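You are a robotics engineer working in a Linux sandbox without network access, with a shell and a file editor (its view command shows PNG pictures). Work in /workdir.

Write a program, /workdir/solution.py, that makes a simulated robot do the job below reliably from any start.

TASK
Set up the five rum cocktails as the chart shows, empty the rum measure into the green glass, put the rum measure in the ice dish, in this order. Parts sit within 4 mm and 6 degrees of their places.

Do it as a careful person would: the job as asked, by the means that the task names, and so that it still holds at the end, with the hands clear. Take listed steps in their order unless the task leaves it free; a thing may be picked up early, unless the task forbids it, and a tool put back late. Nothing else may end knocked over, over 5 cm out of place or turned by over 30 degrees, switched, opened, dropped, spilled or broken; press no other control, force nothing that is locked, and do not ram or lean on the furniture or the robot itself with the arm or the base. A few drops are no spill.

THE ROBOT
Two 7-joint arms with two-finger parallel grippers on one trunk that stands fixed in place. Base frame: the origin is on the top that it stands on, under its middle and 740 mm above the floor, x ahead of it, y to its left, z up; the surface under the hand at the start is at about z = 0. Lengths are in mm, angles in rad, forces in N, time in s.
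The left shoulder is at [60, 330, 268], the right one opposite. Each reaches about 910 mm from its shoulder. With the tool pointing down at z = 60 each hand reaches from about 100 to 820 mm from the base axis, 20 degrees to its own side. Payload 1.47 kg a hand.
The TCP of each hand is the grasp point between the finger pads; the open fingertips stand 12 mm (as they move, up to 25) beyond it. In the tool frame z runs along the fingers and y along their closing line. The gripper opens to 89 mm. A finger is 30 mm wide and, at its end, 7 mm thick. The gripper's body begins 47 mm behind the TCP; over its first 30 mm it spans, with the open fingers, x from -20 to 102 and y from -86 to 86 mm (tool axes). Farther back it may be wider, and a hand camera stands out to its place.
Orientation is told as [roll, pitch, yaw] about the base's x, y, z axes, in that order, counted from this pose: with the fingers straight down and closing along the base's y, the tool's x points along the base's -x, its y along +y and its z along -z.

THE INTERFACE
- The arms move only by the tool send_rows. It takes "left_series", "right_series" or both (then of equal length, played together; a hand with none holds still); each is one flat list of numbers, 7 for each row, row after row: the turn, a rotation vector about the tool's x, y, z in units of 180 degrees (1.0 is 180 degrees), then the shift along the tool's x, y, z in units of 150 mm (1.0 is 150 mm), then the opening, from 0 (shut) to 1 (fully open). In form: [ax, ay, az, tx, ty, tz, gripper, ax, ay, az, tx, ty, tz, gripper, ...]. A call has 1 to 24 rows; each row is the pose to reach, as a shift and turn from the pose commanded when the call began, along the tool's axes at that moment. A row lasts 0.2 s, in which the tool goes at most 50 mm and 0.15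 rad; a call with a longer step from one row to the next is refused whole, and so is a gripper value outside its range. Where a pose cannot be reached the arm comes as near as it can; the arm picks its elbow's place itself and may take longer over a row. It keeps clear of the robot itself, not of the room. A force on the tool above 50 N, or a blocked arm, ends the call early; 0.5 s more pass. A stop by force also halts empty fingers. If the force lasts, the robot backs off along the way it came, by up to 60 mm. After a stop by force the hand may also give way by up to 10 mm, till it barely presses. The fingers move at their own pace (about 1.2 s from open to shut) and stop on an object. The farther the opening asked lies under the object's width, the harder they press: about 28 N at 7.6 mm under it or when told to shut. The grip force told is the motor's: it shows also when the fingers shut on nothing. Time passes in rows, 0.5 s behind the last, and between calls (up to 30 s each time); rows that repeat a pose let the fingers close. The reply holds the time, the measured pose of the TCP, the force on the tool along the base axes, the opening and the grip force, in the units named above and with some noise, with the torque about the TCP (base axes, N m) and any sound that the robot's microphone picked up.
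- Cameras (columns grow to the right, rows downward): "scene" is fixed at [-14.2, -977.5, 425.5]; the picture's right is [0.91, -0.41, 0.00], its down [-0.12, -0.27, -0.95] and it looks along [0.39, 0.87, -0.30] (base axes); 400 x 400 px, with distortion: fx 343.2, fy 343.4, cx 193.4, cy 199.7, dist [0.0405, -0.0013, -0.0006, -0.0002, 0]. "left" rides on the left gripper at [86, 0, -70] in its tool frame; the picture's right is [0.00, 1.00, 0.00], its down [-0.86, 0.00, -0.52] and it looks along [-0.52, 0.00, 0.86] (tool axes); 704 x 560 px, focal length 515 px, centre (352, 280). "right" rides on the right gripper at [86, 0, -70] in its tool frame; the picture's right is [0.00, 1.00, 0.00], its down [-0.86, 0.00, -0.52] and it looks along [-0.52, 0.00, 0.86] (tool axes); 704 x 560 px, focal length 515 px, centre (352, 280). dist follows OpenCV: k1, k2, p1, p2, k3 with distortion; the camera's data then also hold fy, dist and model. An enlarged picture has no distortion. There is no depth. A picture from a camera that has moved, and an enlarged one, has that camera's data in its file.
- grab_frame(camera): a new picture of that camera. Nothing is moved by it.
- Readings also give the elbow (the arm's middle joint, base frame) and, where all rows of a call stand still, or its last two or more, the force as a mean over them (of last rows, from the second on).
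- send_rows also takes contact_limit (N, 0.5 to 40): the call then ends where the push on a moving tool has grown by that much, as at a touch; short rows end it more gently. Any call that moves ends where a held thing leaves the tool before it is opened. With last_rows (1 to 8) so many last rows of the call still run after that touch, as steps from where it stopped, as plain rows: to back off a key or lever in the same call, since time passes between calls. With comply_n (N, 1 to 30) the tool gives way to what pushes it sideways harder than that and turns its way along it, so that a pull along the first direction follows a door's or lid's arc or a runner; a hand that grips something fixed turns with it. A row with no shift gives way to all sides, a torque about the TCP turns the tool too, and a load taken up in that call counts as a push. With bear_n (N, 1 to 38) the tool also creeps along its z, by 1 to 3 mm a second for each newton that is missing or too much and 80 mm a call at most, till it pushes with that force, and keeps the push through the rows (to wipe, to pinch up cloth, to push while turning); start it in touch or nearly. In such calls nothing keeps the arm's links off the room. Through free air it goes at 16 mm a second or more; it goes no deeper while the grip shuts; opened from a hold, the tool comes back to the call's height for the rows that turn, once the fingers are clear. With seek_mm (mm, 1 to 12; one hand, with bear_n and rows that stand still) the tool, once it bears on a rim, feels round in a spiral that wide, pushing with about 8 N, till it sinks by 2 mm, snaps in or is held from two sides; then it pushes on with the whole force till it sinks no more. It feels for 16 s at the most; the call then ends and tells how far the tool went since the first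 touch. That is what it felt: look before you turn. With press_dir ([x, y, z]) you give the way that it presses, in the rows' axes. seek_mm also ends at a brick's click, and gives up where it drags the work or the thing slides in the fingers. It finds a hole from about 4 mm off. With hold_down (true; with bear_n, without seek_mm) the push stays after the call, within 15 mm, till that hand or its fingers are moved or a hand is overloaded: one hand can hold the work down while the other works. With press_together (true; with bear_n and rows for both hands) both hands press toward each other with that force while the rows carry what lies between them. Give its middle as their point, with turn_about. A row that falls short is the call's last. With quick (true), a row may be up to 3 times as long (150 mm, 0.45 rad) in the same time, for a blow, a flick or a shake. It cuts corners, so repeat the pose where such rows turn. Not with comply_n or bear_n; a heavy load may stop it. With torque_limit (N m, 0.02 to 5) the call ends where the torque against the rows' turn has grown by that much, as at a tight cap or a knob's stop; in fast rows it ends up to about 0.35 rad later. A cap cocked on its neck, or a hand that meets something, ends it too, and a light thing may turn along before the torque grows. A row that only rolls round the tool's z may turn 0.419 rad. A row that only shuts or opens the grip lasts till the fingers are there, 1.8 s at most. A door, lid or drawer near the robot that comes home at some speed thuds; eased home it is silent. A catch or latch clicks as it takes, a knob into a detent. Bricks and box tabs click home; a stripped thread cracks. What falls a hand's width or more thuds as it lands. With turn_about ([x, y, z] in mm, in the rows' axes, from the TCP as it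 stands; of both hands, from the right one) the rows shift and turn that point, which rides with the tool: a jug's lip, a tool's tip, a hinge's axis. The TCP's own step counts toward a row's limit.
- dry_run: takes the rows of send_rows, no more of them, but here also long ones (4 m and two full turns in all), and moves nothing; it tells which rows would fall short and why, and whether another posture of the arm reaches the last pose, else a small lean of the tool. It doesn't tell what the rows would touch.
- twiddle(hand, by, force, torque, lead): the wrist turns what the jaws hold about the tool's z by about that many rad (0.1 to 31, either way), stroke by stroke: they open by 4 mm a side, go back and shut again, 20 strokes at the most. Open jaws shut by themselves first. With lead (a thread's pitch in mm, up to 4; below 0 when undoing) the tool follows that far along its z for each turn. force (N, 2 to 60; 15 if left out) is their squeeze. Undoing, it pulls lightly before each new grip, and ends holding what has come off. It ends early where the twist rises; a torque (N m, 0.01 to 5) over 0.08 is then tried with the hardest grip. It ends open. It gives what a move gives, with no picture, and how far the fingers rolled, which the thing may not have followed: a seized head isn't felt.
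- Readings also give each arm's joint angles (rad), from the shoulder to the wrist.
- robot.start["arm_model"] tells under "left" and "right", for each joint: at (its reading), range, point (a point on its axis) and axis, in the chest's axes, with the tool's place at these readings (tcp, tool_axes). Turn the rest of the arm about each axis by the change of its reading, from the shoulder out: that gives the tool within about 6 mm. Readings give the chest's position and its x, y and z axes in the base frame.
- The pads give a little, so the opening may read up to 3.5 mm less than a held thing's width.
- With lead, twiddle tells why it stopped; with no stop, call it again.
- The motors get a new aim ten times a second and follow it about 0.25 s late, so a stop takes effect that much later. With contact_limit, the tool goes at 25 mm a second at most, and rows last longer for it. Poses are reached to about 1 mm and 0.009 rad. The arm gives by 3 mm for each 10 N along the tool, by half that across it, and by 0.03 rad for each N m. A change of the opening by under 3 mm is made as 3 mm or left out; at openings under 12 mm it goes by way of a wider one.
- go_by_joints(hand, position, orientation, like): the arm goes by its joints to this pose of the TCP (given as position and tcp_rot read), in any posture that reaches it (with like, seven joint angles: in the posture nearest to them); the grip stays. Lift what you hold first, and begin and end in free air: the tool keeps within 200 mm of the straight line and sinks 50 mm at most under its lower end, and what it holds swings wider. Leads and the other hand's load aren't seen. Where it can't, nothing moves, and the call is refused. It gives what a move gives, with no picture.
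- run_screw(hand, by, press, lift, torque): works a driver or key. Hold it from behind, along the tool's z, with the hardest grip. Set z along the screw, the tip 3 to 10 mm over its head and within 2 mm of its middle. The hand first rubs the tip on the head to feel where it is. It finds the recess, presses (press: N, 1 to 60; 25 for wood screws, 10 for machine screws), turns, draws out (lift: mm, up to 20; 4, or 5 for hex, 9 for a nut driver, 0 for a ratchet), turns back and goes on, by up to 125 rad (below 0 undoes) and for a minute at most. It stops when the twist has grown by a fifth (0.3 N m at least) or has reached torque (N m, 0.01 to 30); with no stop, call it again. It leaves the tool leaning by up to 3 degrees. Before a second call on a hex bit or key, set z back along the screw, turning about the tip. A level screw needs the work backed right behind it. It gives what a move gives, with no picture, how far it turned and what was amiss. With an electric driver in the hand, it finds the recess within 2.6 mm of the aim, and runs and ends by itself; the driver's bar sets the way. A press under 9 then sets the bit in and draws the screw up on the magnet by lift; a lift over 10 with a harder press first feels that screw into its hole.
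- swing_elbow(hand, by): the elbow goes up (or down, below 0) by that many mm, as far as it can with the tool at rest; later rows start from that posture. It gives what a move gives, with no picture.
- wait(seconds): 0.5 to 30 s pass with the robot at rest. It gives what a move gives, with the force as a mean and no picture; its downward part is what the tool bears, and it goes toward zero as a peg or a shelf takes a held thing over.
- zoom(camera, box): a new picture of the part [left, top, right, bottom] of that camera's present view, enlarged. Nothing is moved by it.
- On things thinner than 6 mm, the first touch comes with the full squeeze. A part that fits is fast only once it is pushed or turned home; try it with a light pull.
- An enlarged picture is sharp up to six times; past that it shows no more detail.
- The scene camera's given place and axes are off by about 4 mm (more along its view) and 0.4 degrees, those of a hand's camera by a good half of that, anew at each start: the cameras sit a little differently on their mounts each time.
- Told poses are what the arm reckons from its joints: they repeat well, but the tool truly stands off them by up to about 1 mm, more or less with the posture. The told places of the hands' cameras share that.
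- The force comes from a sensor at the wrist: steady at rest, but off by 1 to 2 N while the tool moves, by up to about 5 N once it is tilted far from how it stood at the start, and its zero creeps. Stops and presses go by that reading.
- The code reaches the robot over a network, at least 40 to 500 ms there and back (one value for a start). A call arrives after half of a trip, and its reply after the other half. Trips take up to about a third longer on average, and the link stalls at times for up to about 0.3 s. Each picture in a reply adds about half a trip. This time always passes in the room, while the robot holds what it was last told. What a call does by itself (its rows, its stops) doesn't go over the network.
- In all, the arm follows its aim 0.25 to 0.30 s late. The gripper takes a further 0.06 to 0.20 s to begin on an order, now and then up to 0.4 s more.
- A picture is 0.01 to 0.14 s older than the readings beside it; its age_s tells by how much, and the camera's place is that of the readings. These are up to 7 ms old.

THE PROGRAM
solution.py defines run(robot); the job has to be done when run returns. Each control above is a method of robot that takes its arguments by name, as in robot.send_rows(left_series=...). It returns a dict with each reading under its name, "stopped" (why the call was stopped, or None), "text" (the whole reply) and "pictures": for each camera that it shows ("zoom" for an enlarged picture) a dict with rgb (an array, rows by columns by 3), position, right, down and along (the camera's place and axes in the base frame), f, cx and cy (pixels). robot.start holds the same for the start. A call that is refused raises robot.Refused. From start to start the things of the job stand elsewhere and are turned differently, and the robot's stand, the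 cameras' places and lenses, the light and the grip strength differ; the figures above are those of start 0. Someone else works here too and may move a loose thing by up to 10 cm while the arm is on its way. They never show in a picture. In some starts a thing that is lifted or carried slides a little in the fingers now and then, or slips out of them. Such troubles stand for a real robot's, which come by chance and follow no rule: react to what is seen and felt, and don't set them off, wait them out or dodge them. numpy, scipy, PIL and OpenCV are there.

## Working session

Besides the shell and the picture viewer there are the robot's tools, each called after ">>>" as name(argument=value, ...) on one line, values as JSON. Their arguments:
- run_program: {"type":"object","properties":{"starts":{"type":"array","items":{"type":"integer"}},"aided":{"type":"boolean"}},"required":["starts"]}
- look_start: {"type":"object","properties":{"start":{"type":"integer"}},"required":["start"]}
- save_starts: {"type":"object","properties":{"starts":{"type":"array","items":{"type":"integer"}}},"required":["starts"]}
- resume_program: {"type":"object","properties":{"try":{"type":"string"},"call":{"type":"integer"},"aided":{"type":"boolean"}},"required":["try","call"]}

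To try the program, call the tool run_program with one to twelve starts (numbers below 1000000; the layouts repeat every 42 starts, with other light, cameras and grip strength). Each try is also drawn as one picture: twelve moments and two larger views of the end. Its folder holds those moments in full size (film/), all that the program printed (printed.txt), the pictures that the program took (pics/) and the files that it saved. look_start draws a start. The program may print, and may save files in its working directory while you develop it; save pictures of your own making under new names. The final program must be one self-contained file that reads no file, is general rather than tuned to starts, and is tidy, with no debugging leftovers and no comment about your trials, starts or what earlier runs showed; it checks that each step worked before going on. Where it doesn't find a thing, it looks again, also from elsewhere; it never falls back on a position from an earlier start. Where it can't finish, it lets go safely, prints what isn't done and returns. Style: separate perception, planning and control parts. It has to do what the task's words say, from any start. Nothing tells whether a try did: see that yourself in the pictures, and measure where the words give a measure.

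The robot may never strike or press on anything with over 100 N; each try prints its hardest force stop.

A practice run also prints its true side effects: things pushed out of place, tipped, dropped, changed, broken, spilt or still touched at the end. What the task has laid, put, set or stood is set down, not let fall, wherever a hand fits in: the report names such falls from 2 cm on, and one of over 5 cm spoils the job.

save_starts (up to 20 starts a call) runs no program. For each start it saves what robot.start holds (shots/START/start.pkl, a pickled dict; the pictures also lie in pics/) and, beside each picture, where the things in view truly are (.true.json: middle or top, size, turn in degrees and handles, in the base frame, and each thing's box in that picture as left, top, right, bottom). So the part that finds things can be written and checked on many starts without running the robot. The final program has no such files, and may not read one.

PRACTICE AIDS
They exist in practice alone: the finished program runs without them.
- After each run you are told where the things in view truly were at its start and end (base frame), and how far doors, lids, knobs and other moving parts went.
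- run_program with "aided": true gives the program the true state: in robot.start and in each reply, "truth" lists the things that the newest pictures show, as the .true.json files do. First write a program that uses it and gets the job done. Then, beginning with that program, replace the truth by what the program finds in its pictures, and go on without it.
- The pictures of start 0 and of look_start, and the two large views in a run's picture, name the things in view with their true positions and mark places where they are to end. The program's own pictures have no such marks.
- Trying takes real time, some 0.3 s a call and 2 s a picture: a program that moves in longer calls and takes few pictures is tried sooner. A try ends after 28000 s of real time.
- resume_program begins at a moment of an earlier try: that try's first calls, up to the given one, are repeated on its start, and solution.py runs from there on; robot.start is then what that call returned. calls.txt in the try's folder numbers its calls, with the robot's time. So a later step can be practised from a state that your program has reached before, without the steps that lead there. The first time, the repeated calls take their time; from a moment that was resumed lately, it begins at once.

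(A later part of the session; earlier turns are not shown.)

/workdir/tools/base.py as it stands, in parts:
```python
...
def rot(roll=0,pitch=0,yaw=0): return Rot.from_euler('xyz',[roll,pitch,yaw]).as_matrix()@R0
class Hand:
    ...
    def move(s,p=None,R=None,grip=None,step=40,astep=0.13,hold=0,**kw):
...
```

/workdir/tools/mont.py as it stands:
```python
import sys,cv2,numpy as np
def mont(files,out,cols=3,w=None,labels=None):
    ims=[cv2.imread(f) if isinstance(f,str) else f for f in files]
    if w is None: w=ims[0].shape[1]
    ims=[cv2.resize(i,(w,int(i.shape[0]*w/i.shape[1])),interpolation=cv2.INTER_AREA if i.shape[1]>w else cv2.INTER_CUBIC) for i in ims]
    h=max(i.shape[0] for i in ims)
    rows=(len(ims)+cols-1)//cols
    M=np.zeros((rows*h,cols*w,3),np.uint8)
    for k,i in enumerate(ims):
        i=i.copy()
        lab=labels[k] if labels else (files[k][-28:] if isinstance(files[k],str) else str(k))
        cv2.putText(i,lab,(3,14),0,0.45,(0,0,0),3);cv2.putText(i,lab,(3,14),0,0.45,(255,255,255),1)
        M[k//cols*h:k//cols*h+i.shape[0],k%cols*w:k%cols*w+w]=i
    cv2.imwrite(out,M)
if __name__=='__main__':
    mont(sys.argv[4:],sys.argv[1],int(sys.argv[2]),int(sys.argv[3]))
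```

```bash
cd /workdir; D=$(ls -d runs/* | tail -1); cut -c1-260 $D/printed.txt | grep -v '^right_\|^left_\|^chest'; python3 tools/mont.py tmp/a.jpg 5 400 $(ls $D/pics/*.png | sed -n '4,7p;12,$p')
```

```text
 cam [ 85.3    0.66 -70.73] [-0.5188 -0.001   0.8549] [9.000e-04 9.999e-01 1.800e-03]
   [('blue glass', [505.0, 218.0, 41.0], -179.0, 0)]
at 8.3 [504.4, 216.5, 66.8] [0.0, 0.002, 0.302] F [0.2, 0.0, 0.2] M [0.0, 0.02, 0.01] w 76.0 0.1 None {}
grip 11.4 [505.6, 217.2, 66.4] [-0.002, 0.002, 0.302] F [-0.6, -0.2, 0.2] M [-0.03, 0.01, -0.01] w 57.2 27.2 None {}
lift 13.8 [505.2, 217.8, 190.3] [0.0, 0.002, 0.304] F [-0.1, -0.3, -1.5] M [0.04, -0.01, 0.0] w 57.2 27.5 None {}
 cam [ 85.46   0.98 -70.43] [-0.518  -0.0017  0.8555] [-8.0e-04  1.0e+00  1.6e-03]
   [('blue glass', [506.0, 218.0, 165.0], -179.0, 0)]
over 20.1 [183.0, -112.5, 93.9] [0.0, 0.002, 0.304] F [-0.1, -0.1, -1.6] M [0.01, 0.0, 0.0] w 57.2 27.1 None {}
 cam [ 85.52   0.79 -70.43] [-0.5184 -0.0019  0.8552] [-8.0e-04  1.0e+00  1.7e-03]
   [('blue glass', [184.0, -112.0, 69.0], -179.0, 0)]
STOP stopped in row 6 (left hand): the force on the tool changed by as much as was asked; the commanded pose now lies on the row's line, as far along as the tool got
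down 23.0 [183.2, -112.3, 79.3] [-0.002, 0.002, 0.302] F [-0.3, -0.5, -0.3] M [0.0, 0.0, 0.0] w 57.2 27.3 stopped in row 6 (left hand): the force on the tool changed by as much as was asked; the commanded pose now lies on the row's line, as far along as the to
open 24.5 [183.3, -112.3, 79.3] [-0.002, 0.002, 0.302] F [0.0, -0.1, 0.0] M [0.02, 0.01, 0.0] w 71.2 0.0 None {}
 cam [ 8.557e+01 -3.000e-02 -7.073e+01] [-5.177e-01 -1.000e-04  8.555e-01] [1.2e-03 1.0e+00 8.0e-04]
   [('blue glass', [184.0, -112.0, 54.0], -179.0, 0)]
 cam [ 86.4    0.74 -70.7 ] [-5.202e-01  2.000e-04  8.540e-01] [1.1e-03 1.0e+00 4.0e-04]
   [('green glass', [454.0, -157.0, 41.0], 34.0, 0)]
at 31.6 [453.9, -158.2, 66.9] [0.0, -0.004, -0.002] F [0.1, -0.1, 0.2] M [0.0, 0.0, 0.0] w 75.1 0.0 None {}
grip 34.0 [453.6, -157.8, 66.3] [0.0, -0.004, -0.002] F [0.0, 0.2, 0.2] M [-0.03, 0.01, -0.01] w 57.2 27.5 None {}
lift 36.4 [454.2, -158.5, 190.6] [0.0, -0.002, -0.002] F [-0.2, -0.1, -1.4] M [0.01, -0.03, 0.0] w 57.2 27.8 None {}
 cam [ 85.86   0.63 -70.27] [-5.182e-01 -2.000e-04  8.552e-01] [2.e-04 1.e+00 3.e-04]
   [('green glass', [454.0, -158.0, 165.0], 34.0, 0)]
over 41.7 [159.1, -202.2, 93.5] [0.0, -0.002, -0.002] F [-0.1, -0.1, -1.6] M [0.0, -0.01, 0.01] w 57.2 27.7 None {}
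 cam [ 85.56   0.83 -70.67] [-5.184e-01 -1.000e-04  8.551e-01] [2.e-04 1.e+00 2.e-04]
   [('green glass', [159.0, -202.0, 69.0], 34.0, 0)]
STOP stopped in row 6 (left hand): the force on the tool changed by as much as was asked; the commanded pose now lies on the row's line, as far along as the tool got
down 44.9 [159.5, -202.5, 79.3] [0.0, -0.004, -0.002] F [0.1, 0.5, 0.4] M [0.0, 0.01, 0.0] w 57.2 27.4 stopped in row 6 (left hand): the force on the tool changed by as much as was asked; the commanded pose now lies on the row's line, as far along as the tool 
open 46.5 [159.5, -202.5, 79.3] [0.0, -0.004, -0.002] F [0.1, -0.1, 0.1] M [0.01, 0.01, 0.0] w 71.2 0.2 None {}
 cam [ 85.62   0.29 -70.14] [-0.517   0.0017  0.856 ] [ 1.0e-04  1.0e+00 -1.8e-03]
   [('green glass', [160.0, -202.0, 54.0], 34.0, 0)]
 cam [ 85.56  -0.18 -70.45] [-0.5184 -0.0013  0.8551] [-1.1e-03  1.0e+00  8.0e-04]
   [('ice block', [280.0, 376.0, 20.0], -34.0, 0), ('ice block', [334.0, 351.0, 20.0], -27.0, 0), ('ice block', [305.0, 431.0, 20.0], -20.0, 0)]
ice at 56.9 [304.1, 431.5, 52.7] [0.007, 0.004, 1.22] F [0.0, -0.1, -0.1] M [0.01, 0.01, 0.0] w 49.1 0.1 None {}
grip 59.2 [304.3, 431.8, 53.0] [0.003, 0.002, 1.22] F [0.0, 0.0, 0.0] M [-0.01, 0.0, 0.0] w 30.8 26.6 None {}
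lift 61.5 [304.7, 431.4, 191.4] [0.005, 0.0, 1.22] F [-0.1, 0.2, -0.4] M [-0.03, -0.01, 0.0] w 30.8 27.2 None {}
 cam [ 85.     0.13 -70.6 ] [-0.5165 -0.0012  0.8563] [8.0e-04 1.0e+00 1.9e-03]
   [('ice block', [280.0, 376.0, 20.0], -34.0, 0), ('ice block', [334.0, 351.0, 20.0], -27.0, 0), ('ice block', [304.0, 431.0, 158.0], -20.0, 0)]
 cam [ 8.529e+01  2.000e-02 -7.097e+01] [-0.5155 -0.0014  0.8568] [4.e-04 1.e+00 2.e-03]
   [('ice block', [280.0, 376.0, 20.0], -34.0, 0), ('ice block', [334.0, 351.0, 20.0], -27.0, 0), ('ice block', [183.0, -112.0, 92.0], 10.0, 0)]
STOP stopped in row 5 (left hand): the force on the tool changed by as much as was asked; the commanded pose now lies on the row's line, as far along as the tool got
down 72.5 [183.3, -112.2, 120.1] [0.003, -0.002, 1.745] F [-0.1, 0.1, 0.6] M [-0.02, 0.03, 0.0] w 30.8 27.3 stopped in row 5 (left hand): the force on the tool changed by as much as was asked; the commanded pose now lies on the row's line, as far along as the 
 cam [ 8.507e+01  8.000e-02 -7.077e+01] [-0.5153 -0.001   0.8569] [5.000e-04 9.999e-01 1.400e-03]
   [('ice block', [280.0, 376.0, 20.0], -34.0, 0), ('ice block', [334.0, 351.0, 20.0], -27.0, 0), ('ice block', [183.0, -113.0, 86.0], 10.0, 0)]
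open 76.1 [183.1, -111.9, 121.2] [0.002, -0.002, 1.745] F [0.1, 0.0, 0.0] M [0.01, 0.02, 0.0] w 36.8 0.0 None {}
time: 76.1
left joints allow a turn about the tool's z of: [3.665, -2.967]
 cam [ 85.26   0.49 -70.5 ] [-0.5173 -0.0016  0.8558] [-1.6e-03  1.0e+00  8.0e-04]
   [('ice block', [280.0, 376.0, 20.0], -34.0, 0), ('blue glass', [184.0, -112.0, 54.0], -179.0, 0), ('ice block', [334.0, 351.0, 20.0], -27.0, 0), ('ice block', [183.0, -113.0, 43.0], 11.0, 0)]
 cam [ 85.84   0.11 -70.67] [-5.156e-01 -5.000e-04  8.567e-01] [0.0028 1.     0.0023]
   [('lime wheel', [288.0, -374.0, 27.0], -101.0, 0), ('lime wheel', [221.0, -361.0, 27.0], -101.0, 0)]
fr at 87.2 [222.0, -359.3, 57.8] [-0.009, 0.0, -1.766] F [-0.6, 0.4, 0.6] M [-0.06, -0.08, -0.01] w 22.0 0.1 None {}
grip 89.1 [221.9, -359.8, 57.7] [-0.009, -0.002, -1.768] F [-0.7, 0.3, 0.4] M [-0.04, -0.1, 0.0] w 3.6 26.1 None {}
lift 91.5 [220.1, -360.0, 190.4] [-0.007, 0.0, -1.768] F [-0.4, -0.1, -0.2] M [0.02, -0.05, 0.0] w 3.2 25.3 None {}
 cam [ 85.82  -0.2  -70.5 ] [-0.5174  0.002   0.8558] [ 9.000e-04  9.999e-01 -1.800e-03]
   [('lime wheel', [288.0, -374.0, 27.0], -101.0, 0), ('lime wheel', [220.0, -361.0, 160.0], -101.0, 0)]
over 96.4 [175.5, -85.2, 153.4] [0.0, 0.0, -1.313] F [-0.2, -0.3, 0.3] M [0.06, -0.03, -0.01] w 3.2 25.5 None {}
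 cam [ 8.574e+01 -4.000e-02 -7.070e+01] [-5.174e-01  8.000e-04  8.558e-01] [-0.000e+00  9.999e-01 -9.000e-04]
   [('lime wheel', [288.0, -374.0, 27.0], -101.0, 0), ('blue glass', [184.0, -112.0, 54.0], -179.0, 0), ('lime wheel', [176.0, -86.0, 123.0], -75.0, 0)]
STOP stopped in row 17 (right hand): the force on the tool changed by as much as was asked; the commanded pose now lies on the row's line, as far along as the tool got
down 101.7 [175.6, -84.8, 122.6] [0.0, 0.0, -1.313] F [0.0, -0.4, 0.5] M [-0.02, -0.03, -0.01] w 3.2 24.9 stopped in row 17 (right hand): the force on the tool changed by as much as was asked; the commanded pose now lies on the row's line, as far along as the 
 cam [ 86.     0.54 -70.7 ] [-5.183e-01  8.000e-04  8.552e-01] [ 1.e-04  1.e+00 -8.e-04]
   [('lime wheel', [288.0, -374.0, 27.0], -101.0, 0), ('blue glass', [184.0, -112.0, 54.0], -179.0, 0), ('lime wheel', [177.0, -86.0, 92.0], -75.0, 0)]
open 104.3 [175.7, -84.7, 122.6] [0.0, 0.0, -1.313] F [-0.2, 0.0, -0.2] M [0.0, -0.02, 0.0] w 22.0 0.0 None {}
 cam [ 86.15   0.43 -71.1 ] [-5.178e-01 -1.000e-04  8.555e-01] [1.0000e-03 1.0001e+00 7.0000e-04]
   [('lime wheel', [288.0, -374.0, 27.0], -101.0, 0), ('blue glass', [184.0, -112.0, 54.0], -179.0, 0), ('lime wheel', [177.0, -86.0, 92.0], -75.0, 2)]
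```

View /workdir/tmp/a.jpg

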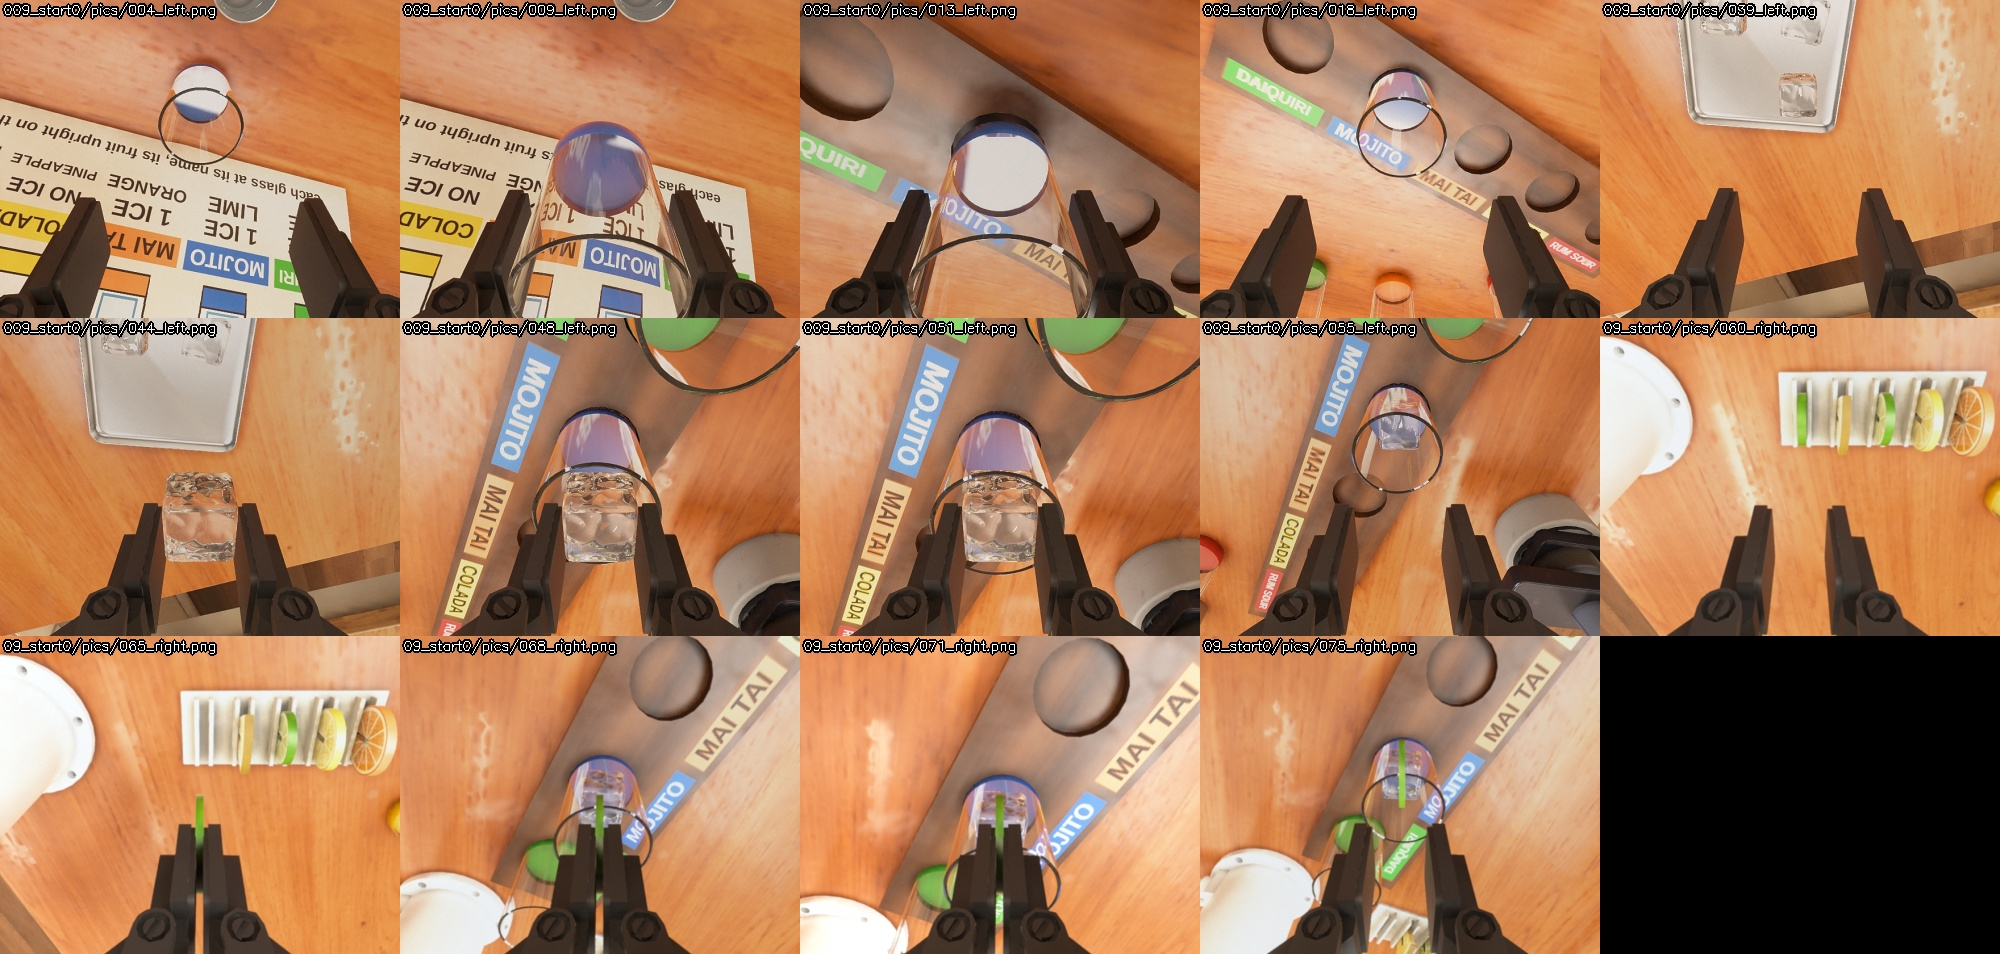

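```bash
cd /workdir
cat tools/base.py > solution.py; cat >> solution.py <<'E'
def tip(w): return 25-12.5*(w/89)**2.6
def run(robot):
    L=Hand(robot,'left');Rr=Hand(robot,'right')
    def rep(h,tag):
        r=h.last;s=h.side
        print(tag,r['time'],r[s+'_position'],r[s+'_tcp_rot'],'w',r[s+'_width'],r[s+'_finger_force'],r['stopped'])
    def shot(h,c):
        r=robot.grab_frame(camera=h.side);p=r['pictures'][h.side]
        h.last=robot.wait(seconds=0.5)
        R=rot(*h.last[h.side+'_tcp_rot'])
        print('  cam',np.round(R.T@(p['position']-h.last[h.side+'_position']),2),[(t['name'],t['centre'],t['size'],t['tilt']) for t in r['truth'] if 'centre' in t and np.hypot(*(np.array(t['centre'][:2])-c))<10])
    yaw=np.radians(-101)
    Rr.move([330,-380,250],rot(0,0,yaw))
    for w in [9,8,7.5,7,6.5,6,5.5,5,4.5,4,3.5,3]:
        Rr.move(grip=14/88.9);Rr.move(grip=w/88.9);print(w,Rr.last['right_width'],end='; ')
    print()
    for c,top,w in [([221,-361],48,6.5),([255,-368],49,6.0),([288,-374],48,5.5),([321,-381],54,5.0),([355,-388],60,4.0)]:
        z=top-17+tip(7)
        Rr.move([*c,110],grip=0.2);Rr.move([*c,z],hold=2);rep(Rr,'at')
        Rr.move(grip=w/88.9);rep(Rr,f'grip {w}');Rr.move([*c,z+8],hold=3);rep(Rr,'lift');shot(Rr,c);rep(Rr,'later')
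        Rr.move([*c,z+.5]);Rr.move(grip=0.2);Rr.move([*c,110])
E
```

```text
(no output)
```

>>> run_program(starts=[0], aided=true)

```text
start 0: the program ran to its end; ended at 108 s after 70 calls; force stops 0; side effects: none; picture: runs/010_start0/film.png
truly, at the start (base frame, mm): tasting board middle [219.0, -27.0, 11.0], turned 75.0 degrees; green glass middle [454.0, -157.0, 41.0], turned 34.0 degrees; ice block middle [280.0, 376.0, 20.0], turned -34.0 degrees; lime wheel middle [288.0, -374.0, 27.0], turned -101.0 degrees; blue glass middle [505.0, 218.0, 41.0], turned -179.0 degrees; ice block middle [334.0, 351.0, 20.0], turned -27.0 degrees; lime wheel middle [221.0, -361.0, 27.0], turned -101.0 degrees; orange glass middle [448.0, -40.0, 41.0], turned -144.0 degrees; ice block middle [305.0, 431.0, 20.0], turned -20.0 degrees; orange wheel middle [355.0, -388.0, 33.0], turned -101.0 degrees; yellow glass middle [421.0, -493.0, 41.0], turned -10.0 degrees; pineapple wedge middle [255.0, -368.0, 27.0], turned -101.0 degrees; red glass middle [388.0, 103.0, 41.0], turned -96.0 degrees; lemon wheel middle [321.0, -381.0, 30.0], turned -101.0 degrees; rum measure middle [416.0, 219.0, 28.0], turned -91.0 degrees; dish top [320.0, 391.0, 4.0], turned -25.0 degrees
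truly, at the end (base frame, mm): tasting board middle [219.0, -27.0, 11.0], turned 75.0 degrees; green glass middle [454.0, -157.0, 41.0], turned 34.0 degrees; ice block middle [280.0, 376.0, 20.0], turned -34.0 degrees; lime wheel middle [287.0, -374.0, 27.0], turned -101.0 degrees; blue glass middle [505.0, 218.0, 41.0], turned -179.0 degrees; lime wheel middle [222.0, -361.0, 27.0], turned -101.0 degrees; orange glass middle [448.0, -40.0, 41.0], turned -144.0 degrees; ice block middle [305.0, 431.0, 20.0], turned -20.0 degrees; orange wheel middle [355.0, -387.0, 33.0], turned -101.0 degrees; yellow glass middle [421.0, -493.0, 41.0], turned -10.0 degrees; pineapple wedge middle [255.0, -368.0, 27.0], turned -101.0 degrees; red glass middle [388.0, 103.0, 41.0], turned -96.0 degrees; lemon wheel middle [321.0, -381.0, 30.0], turned -101.0 degrees; rum measure middle [416.0, 219.0, 28.0], turned -91.0 degrees; dish top [320.0, 391.0, 4.0], turned -25.0 degrees; garnish rack middle [288.0, -374.0, 9.0], turned -101.0 degrees
9 8.5; 8 8.8; 7.5 7.5; 7 6.8; 6.5 6.0; 6 6.4; 5.5 4.4; 5 5.2; 4.5 4.4; 4 4.4; 3.5 3.2; 3 2.3; 
at 45.4 [222.3, -361.5, 56.9] [-0.009, 0.0, -1.763] w 17.6 0.0 None
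grip 6.5 47.0 [222.3, -361.4, 56.8] [-0.009, 0.0, -1.763] w 7.2 0.1 None
lift 48.8 [221.0, -360.8, 63.8] [0.0, -0.002, -1.763] w 7.2 0.1 None
  cam [ 85.68   0.21 -70.47] [('lime wheel', [221.0, -361.0, 27.0], [44.0, 7.0, 43.0], 0)]
later 50.9 [220.9, -360.8, 63.8] [0.0, -0.002, -1.763] w 7.2 0.0 None
at 58.6 [254.9, -367.8, 57.3] [-0.003, -0.002, -1.763] w 17.9 0.0 None
grip 6.0 60.3 [254.9, -367.6, 57.3] [-0.003, -0.002, -1.763] w 7.2 2.5 None
lift 62.2 [254.8, -367.6, 65.6] [-0.003, -0.002, -1.763] w 7.2 2.3 None
  cam [ 85.72   0.2  -70.47] [('pineapple wedge', [255.0, -368.0, 35.0], [50.0, 7.0, 44.0], 1)]
later 64.5 [254.7, -367.6, 65.6] [-0.003, -0.002, -1.763] w 7.2 1.9 None
at 71.9 [287.1, -374.0, 56.3] [-0.004, -0.002, -1.762] w 17.9 0.0 None
grip 5.5 73.5 [287.1, -373.9, 56.3] [-0.004, -0.002, -1.762] w 4.8 20.9 None
lift 75.3 [287.2, -373.5, 63.7] [-0.004, -0.002, -1.762] w 4.0 20.9 None
  cam [ 8.537e+01 -3.000e-02 -7.057e+01] [('lime wheel', [287.0, -374.0, 34.0], [44.0, 7.0, 43.0], 0)]
later 77.3 [287.1, -373.5, 63.7] [-0.004, -0.002, -1.762] w 4.0 20.7 None
at 84.5 [320.3, -380.6, 62.2] [-0.003, -0.002, -1.763] w 17.9 0.0 None
grip 5.0 86.1 [320.3, -380.6, 62.2] [-0.003, -0.002, -1.763] w 6.4 7.0 None
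lift 88.0 [320.7, -380.5, 70.3] [-0.003, -0.002, -1.763] w 6.4 6.5 None
  cam [ 85.76  -0.12 -70.37] [('lemon wheel', [321.0, -381.0, 38.0], [50.0, 7.0, 49.0], 0)]
later 90.1 [320.7, -380.4, 70.4] [-0.003, -0.002, -1.763] w 6.4 6.6 None
at 97.4 [354.6, -388.0, 67.8] [-0.004, -0.002, -1.763] w 17.2 0.0 None
grip 4.0 99.2 [354.6, -387.9, 67.7] [-0.004, -0.002, -1.763] w 4.4 23.2 None
lift 101.0 [354.6, -387.6, 76.1] [-0.004, -0.002, -1.763] w 3.6 23.0 None
  cam [ 8.558e+01 -5.000e-02 -7.047e+01] [('orange wheel', [355.0, -387.0, 41.0], [56.0, 7.0, 55.0], 0)]
later 103.2 [354.6, -387.5, 76.1] [-0.004, -0.002, -1.763] w 3.6 22.3 None
```

```bash
cd /workdir; D=$(ls -d runs/* | tail -1); cut -c1-260 $D/printed.txt | head -14
```

```text
9 8.5; 8 8.8; 7.5 7.5; 7 6.8; 6.5 6.0; 6 6.4; 5.5 4.4; 5 5.2; 4.5 4.4; 4 4.4; 3.5 3.2; 3 2.3; 
at 45.4 [222.3, -361.5, 56.9] [-0.009, 0.0, -1.763] w 17.6 0.0 None
grip 6.5 47.0 [222.3, -361.4, 56.8] [-0.009, 0.0, -1.763] w 7.2 0.1 None
lift 48.8 [221.0, -360.8, 63.8] [0.0, -0.002, -1.763] w 7.2 0.1 None
  cam [ 85.68   0.21 -70.47] [('lime wheel', [221.0, -361.0, 27.0], [44.0, 7.0, 43.0], 0)]
later 50.9 [220.9, -360.8, 63.8] [0.0, -0.002, -1.763] w 7.2 0.0 None
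at 58.6 [254.9, -367.8, 57.3] [-0.003, -0.002, -1.763] w 17.9 0.0 None
grip 6.0 60.3 [254.9, -367.6, 57.3] [-0.003, -0.002, -1.763] w 7.2 2.5 None
lift 62.2 [254.8, -367.6, 65.6] [-0.003, -0.002, -1.763] w 7.2 2.3 None
  cam [ 85.72   0.2  -70.47] [('pineapple wedge', [255.0, -368.0, 35.0], [50.0, 7.0, 44.0], 1)]
later 64.5 [254.7, -367.6, 65.6] [-0.003, -0.002, -1.763] w 7.2 1.9 None
at 71.9 [287.1, -374.0, 56.3] [-0.004, -0.002, -1.762] w 17.9 0.0 None
grip 5.5 73.5 [287.1, -373.9, 56.3] [-0.004, -0.002, -1.762] w 4.8 20.9 None
lift 75.3 [287.2, -373.5, 63.7] [-0.004, -0.002, -1.762] w 4.0 20.9 None
```

```bash
cd /workdir; cat tools/base.py > solution.py; cat >> solution.py <<'E'
def tip(w): return 25-12.5*(w/89)**2.6
def run(robot):
    L=Hand(robot,'left');Rr=Hand(robot,'right')
    T={t['name']:t for t in robot.start['truth']}
    yaw=np.radians(T['lemon wheel']['yaw'])
    Rr.move([*T['lemon wheel']['centre'][:2],250],rot(0,0,yaw))
    out=[]
    def at(n):
        t=T[n];c=t['centre'][:2];z=t['foot_top_z'][1]-17+25
        Rr.move([*Rr.p[:2],110],grip=0.2);Rr.move([*c,110]);Rr.move([*c,z],hold=2)
    at('lemon wheel')
    for w in [6.6,6.3,6.0,5.7,5.4,5.1]:
        o=[]
        for k in range(7):
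            Rr.move(grip=14/88.9);r=Rr.move(grip=w/88.9);o.append(f"{r['right_width']}/{r['right_finger_force']}")
        out.append(f"{w}: "+' '.join(o))
    Rr.move(grip=0.2)
    for n,w in [('orange wheel',0),('pineapple wedge',2.5)]:
        at(n);r=Rr.move(grip=w/88.9);r2=robot.wait(seconds=10);out.append(f"{n} {w}: {r['right_width']}/{r['right_finger_force']} {r2['right_width']}/{r2['right_finger_force']}")
        Rr.move(grip=0.2)
    Rr.move([*Rr.p[:2],110]);r=Rr.move(grip=0);out.append(f"shut {r['right_finger_force']}")
    print('\n'.join(out))
E
```

```text
(no output)
```

>>> run_program(starts=[0,1,3], aided=true)

```text
start 0: the program ran to its end; ended at 176 s after 103 calls; force stops 0; side effects: fl fruit broken; picture: runs/011_start0/film.png
truly, at the start (base frame, mm): tasting board middle [219.0, -27.0, 11.0], turned 75.0 degrees; green glass middle [454.0, -157.0, 41.0], turned 34.0 degrees; ice block middle [280.0, 376.0, 20.0], turned -34.0 degrees; lime wheel middle [288.0, -374.0, 27.0], turned -101.0 degrees; blue glass middle [505.0, 218.0, 41.0], turned -179.0 degrees; ice block middle [334.0, 351.0, 20.0], turned -27.0 degrees; lime wheel middle [221.0, -361.0, 27.0], turned -101.0 degrees; orange glass middle [448.0, -40.0, 41.0], turned -144.0 degrees; ice block middle [305.0, 431.0, 20.0], turned -20.0 degrees; orange wheel middle [355.0, -388.0, 33.0], turned -101.0 degrees; yellow glass middle [421.0, -493.0, 41.0], turned -10.0 degrees; pineapple wedge middle [255.0, -368.0, 27.0], turned -101.0 degrees; red glass middle [388.0, 103.0, 41.0], turned -96.0 degrees; lemon wheel middle [321.0, -381.0, 30.0], turned -101.0 degrees; rum measure middle [416.0, 219.0, 28.0], turned -91.0 degrees; dish top [320.0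, 391.0, 4.0], turned -25.0 degrees
truly, at the end (base frame, mm): tasting board middle [219.0, -27.0, 11.0], turned 75.0 degrees; green glass middle [454.0, -157.0, 41.0], turned 34.0 degrees; ice block middle [280.0, 376.0, 20.0], turned -34.0 degrees; lime wheel middle [288.0, -375.0, 27.0], turned -101.0 degrees; blue glass middle [505.0, 218.0, 41.0], turned -179.0 degrees; ice block middle [334.0, 351.0, 20.0], turned -27.0 degrees; lime wheel middle [221.0, -361.0, 27.0], turned -101.0 degrees; orange glass middle [448.0, -40.0, 41.0], turned -144.0 degrees; ice block middle [305.0, 431.0, 20.0], turned -20.0 degrees; orange wheel middle [355.0, -388.0, 33.0], turned -101.0 degrees; yellow glass middle [421.0, -493.0, 41.0], turned -10.0 degrees; pineapple wedge middle [255.0, -368.0, 27.0], turned -101.0 degrees; red glass middle [388.0, 103.0, 41.0], turned -96.0 degrees; lemon wheel middle [321.0, -381.0, 30.0], turned -101.0 degrees; rum measure middle [416.0, 219.0, 28.0], turned -91.0 degrees; dish top [320.0, 391.0, 4.0], turned -25.0 degrees
6.6: 7.2/2.0 6.8/2.5 6.8/2.4 6.8/2.0 6.8/3.1 7.2/0.1 7.2/0.7
6.3: 6.8/2.1 7.2/2.6 7.2/3.3 6.8/2.5 6.8/2.9 6.8/3.4 6.8/3.0
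6.0: 6.8/2.5 6.8/3.0 6.8/3.1 6.8/2.7 6.8/3.3 6.8/3.1 6.8/2.5
5.7: 4.8/22.3 6.0/0.0 6.0/0.0 6.0/0.2 6.0/0.0 5.6/0.1 5.6/0.1
5.4: 5.2/0.2 4.8/0.0 5.6/0.0 4.8/0.1 6.0/0.0 6.0/0.1 6.0/0.2
5.1: 6.0/0.0 6.0/0.0 6.0/0.0 6.0/0.1 6.0/0.1 6.0/0.1 4.0/3.8
orange wheel 0: 4.0/26.0 3.2/25.6
pineapple wedge 2.5: 4.4/24.5 4.0/24.8
shut 22.5

start 1: the program ran to its end; ended at 137 s after 103 calls; force stops 0; side effects: fl fruit broken; picture: runs/011_start1/film.png
truly, at the start (base frame, mm): tasting board middle [264.0, 14.0, 11.0], turned -91.0 degrees; ice block middle [385.0, 323.0, 20.0], turned 80.0 degrees; lime wheel middle [348.0, -290.0, 27.0], turned -89.0 degrees; blue glass middle [462.0, 223.0, 41.0], turned 170.0 degrees; ice block middle [386.0, 383.0, 20.0], turned 87.0 degrees; lime wheel middle [280.0, -292.0, 27.0], turned -89.0 degrees; orange glass middle [407.0, -120.0, 41.0], turned -65.0 degrees; ice block middle [325.0, 324.0, 20.0], turned 94.0 degrees; orange wheel middle [416.0, -289.0, 33.0], turned -89.0 degrees; yellow glass middle [491.0, -239.0, 41.0], turned 167.0 degrees; pineapple wedge middle [314.0, -291.0, 27.0], turned -89.0 degrees; red glass middle [452.0, 67.0, 41.0], turned -150.0 degrees; lemon wheel middle [382.0, -290.0, 30.0], turned -89.0 degrees; rum measure middle [378.0, 500.0, 28.0], turned -36.0 degrees; dish top [355.0, 354.0, 4.0], turned 89.0 degrees; ice dish middle [355.0, 354.0, 7.0], turned 89.0 degrees
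truly, at the end (base frame, mm): tasting board middle [264.0, 14.0, 11.0], turned -91.0 degrees; ice block middle [385.0, 323.0, 20.0], turned 80.0 degrees; lime wheel middle [348.0, -290.0, 27.0], turned -89.0 degrees; blue glass middle [462.0, 223.0, 41.0], turned 170.0 degrees; ice block middle [386.0, 383.0, 20.0], turned 87.0 degrees; lime wheel middle [280.0, -292.0, 27.0], turned -89.0 degrees; orange glass middle [407.0, -120.0, 41.0], turned -65.0 degrees; ice block middle [325.0, 324.0, 20.0], turned 94.0 degrees; orange wheel middle [416.0, -289.0, 33.0], turned -89.0 degrees; yellow glass middle [491.0, -239.0, 41.0], turned 167.0 degrees; pineapple wedge middle [314.0, -291.0, 27.0], turned -89.0 degrees; red glass middle [452.0, 67.0, 41.0], turned -150.0 degrees; lemon wheel middle [381.0, -290.0, 30.0], turned -89.0 degrees; rum measure middle [378.0, 500.0, 28.0], turned -36.0 degrees; dish top [355.0, 354.0, 4.0], turned 89.0 degrees; garnish rack middle [348.0, -290.0, 9.0], turned -89.0 degrees
6.6: 7.2/1.7 7.2/2.5 7.2/2.5 7.2/2.5 7.2/2.1 6.7/2.1 7.2/2.1
6.3: 6.7/3.0 6.7/2.5 6.7/2.2 6.7/2.6 6.7/2.7 6.7/2.0 6.7/2.6
6.0: 6.7/1.9 6.7/1.9 6.7/2.1 6.7/2.1 7.2/2.0 6.7/2.5 6.7/2.5
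5.7: 5.3/18.2 6.0/0.0 6.0/0.1 6.0/0.2 6.0/0.2 6.5/0.1 6.5/0.0
5.4: 5.3/0.1 4.8/2.5 6.0/0.1 6.0/0.1 6.0/0.1 6.0/0.1 6.5/0.1
5.1: 4.8/2.3 6.0/0.0 6.0/0.2 4.3/3.4 6.0/0.0 6.0/0.1 4.3/3.0
orange wheel 0: 4.1/21.9 3.6/21.6
pineapple wedge 2.5: 6.5/10.5 6.5/10.7
shut 18.1

start 3: the program ran to its end; ended at 144 s after 103 calls; force stops 0; side effects: fl fruit broken; picture: runs/011_start3/film.png
truly, at the start (base frame, mm): tasting board middle [216.0, 35.0, 11.0], turned -75.0 degrees; green glass middle [401.0, -151.0, 41.0], turned -71.0 degrees; ice block middle [325.0, 400.0, 20.0], turned 26.0 degrees; lime wheel middle [289.0, -316.0, 27.0], turned -85.0 degrees; blue glass middle [462.0, 299.0, 41.0], turned -180.0 degrees; ice block middle [374.0, 434.0, 20.0], turned 33.0 degrees; lime wheel middle [221.0, -321.0, 27.0], turned -85.0 degrees; orange glass middle [468.0, 10.0, 41.0], turned 158.0 degrees; ice block middle [291.0, 449.0, 20.0], turned 40.0 degrees; orange wheel middle [357.0, -310.0, 33.0], turned -85.0 degrees; yellow glass middle [484.0, -246.0, 41.0], turned -119.0 degrees; pineapple wedge middle [255.0, -319.0, 27.0], turned -85.0 degrees; red glass middle [417.0, 168.0, 41.0], turned -77.0 degrees; lemon wheel middle [323.0, -313.0, 30.0], turned -85.0 degrees; rum measure middle [501.0, 411.0, 28.0], turned 79.0 degrees; dish top [332.0, 441.0, 4.0], turned 35.0 degrees
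truly, at the end (base frame, mm): tasting board middle [216.0, 35.0, 11.0], turned -75.0 degrees; green glass middle [401.0, -151.0, 41.0], turned -71.0 degrees; ice block middle [325.0, 400.0, 20.0], turned 26.0 degrees; lime wheel middle [289.0, -316.0, 27.0], turned -85.0 degrees; blue glass middle [462.0, 299.0, 41.0], turned -180.0 degrees; ice block middle [374.0, 434.0, 20.0], turned 33.0 degrees; lime wheel middle [221.0, -321.0, 27.0], turned -85.0 degrees; orange glass middle [468.0, 10.0, 41.0], turned 158.0 degrees; ice block middle [291.0, 449.0, 20.0], turned 40.0 degrees; orange wheel middle [356.0, -310.0, 33.0], turned -85.0 degrees; yellow glass middle [484.0, -246.0, 41.0], turned -119.0 degrees; pineapple wedge middle [255.0, -318.0, 27.0], turned -85.0 degrees; red glass middle [417.0, 168.0, 41.0], turned -77.0 degrees; lemon wheel middle [323.0, -314.0, 30.0], turned -85.0 degrees; rum measure middle [501.0, 411.0, 28.0], turned 79.0 degrees; dish top [332.0, 441.0, 4.0], turned 35.0 degrees
6.6: 6.8/2.8 7.1/0.0 7.1/0.3 7.1/2.5 6.8/3.1 6.8/2.1 6.8/3.0
6.3: 6.8/2.6 6.8/2.8 6.8/2.9 6.8/3.2 6.8/2.2 6.8/2.7 6.8/3.2
6.0: 6.8/2.8 6.8/3.2 6.8/2.5 6.8/2.8 6.8/2.9 6.8/2.6 6.8/2.8
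5.7: 6.8/3.1 6.8/3.2 6.8/3.4 6.8/3.8 6.8/3.3 6.8/3.9 6.8/4.0
5.4: 6.8/3.6 6.8/3.8 6.8/4.2 6.8/3.8 6.8/3.3 6.8/4.0 6.8/3.8
5.1: 6.8/4.0 6.8/3.9 6.8/3.9 6.8/3.6 6.8/3.7 6.8/4.3 6.8/3.8
orange wheel 0: 3.6/26.3 3.2/25.4
pineapple wedge 2.5: 5.3/24.4 5.3/24.8
shut 23.1
```

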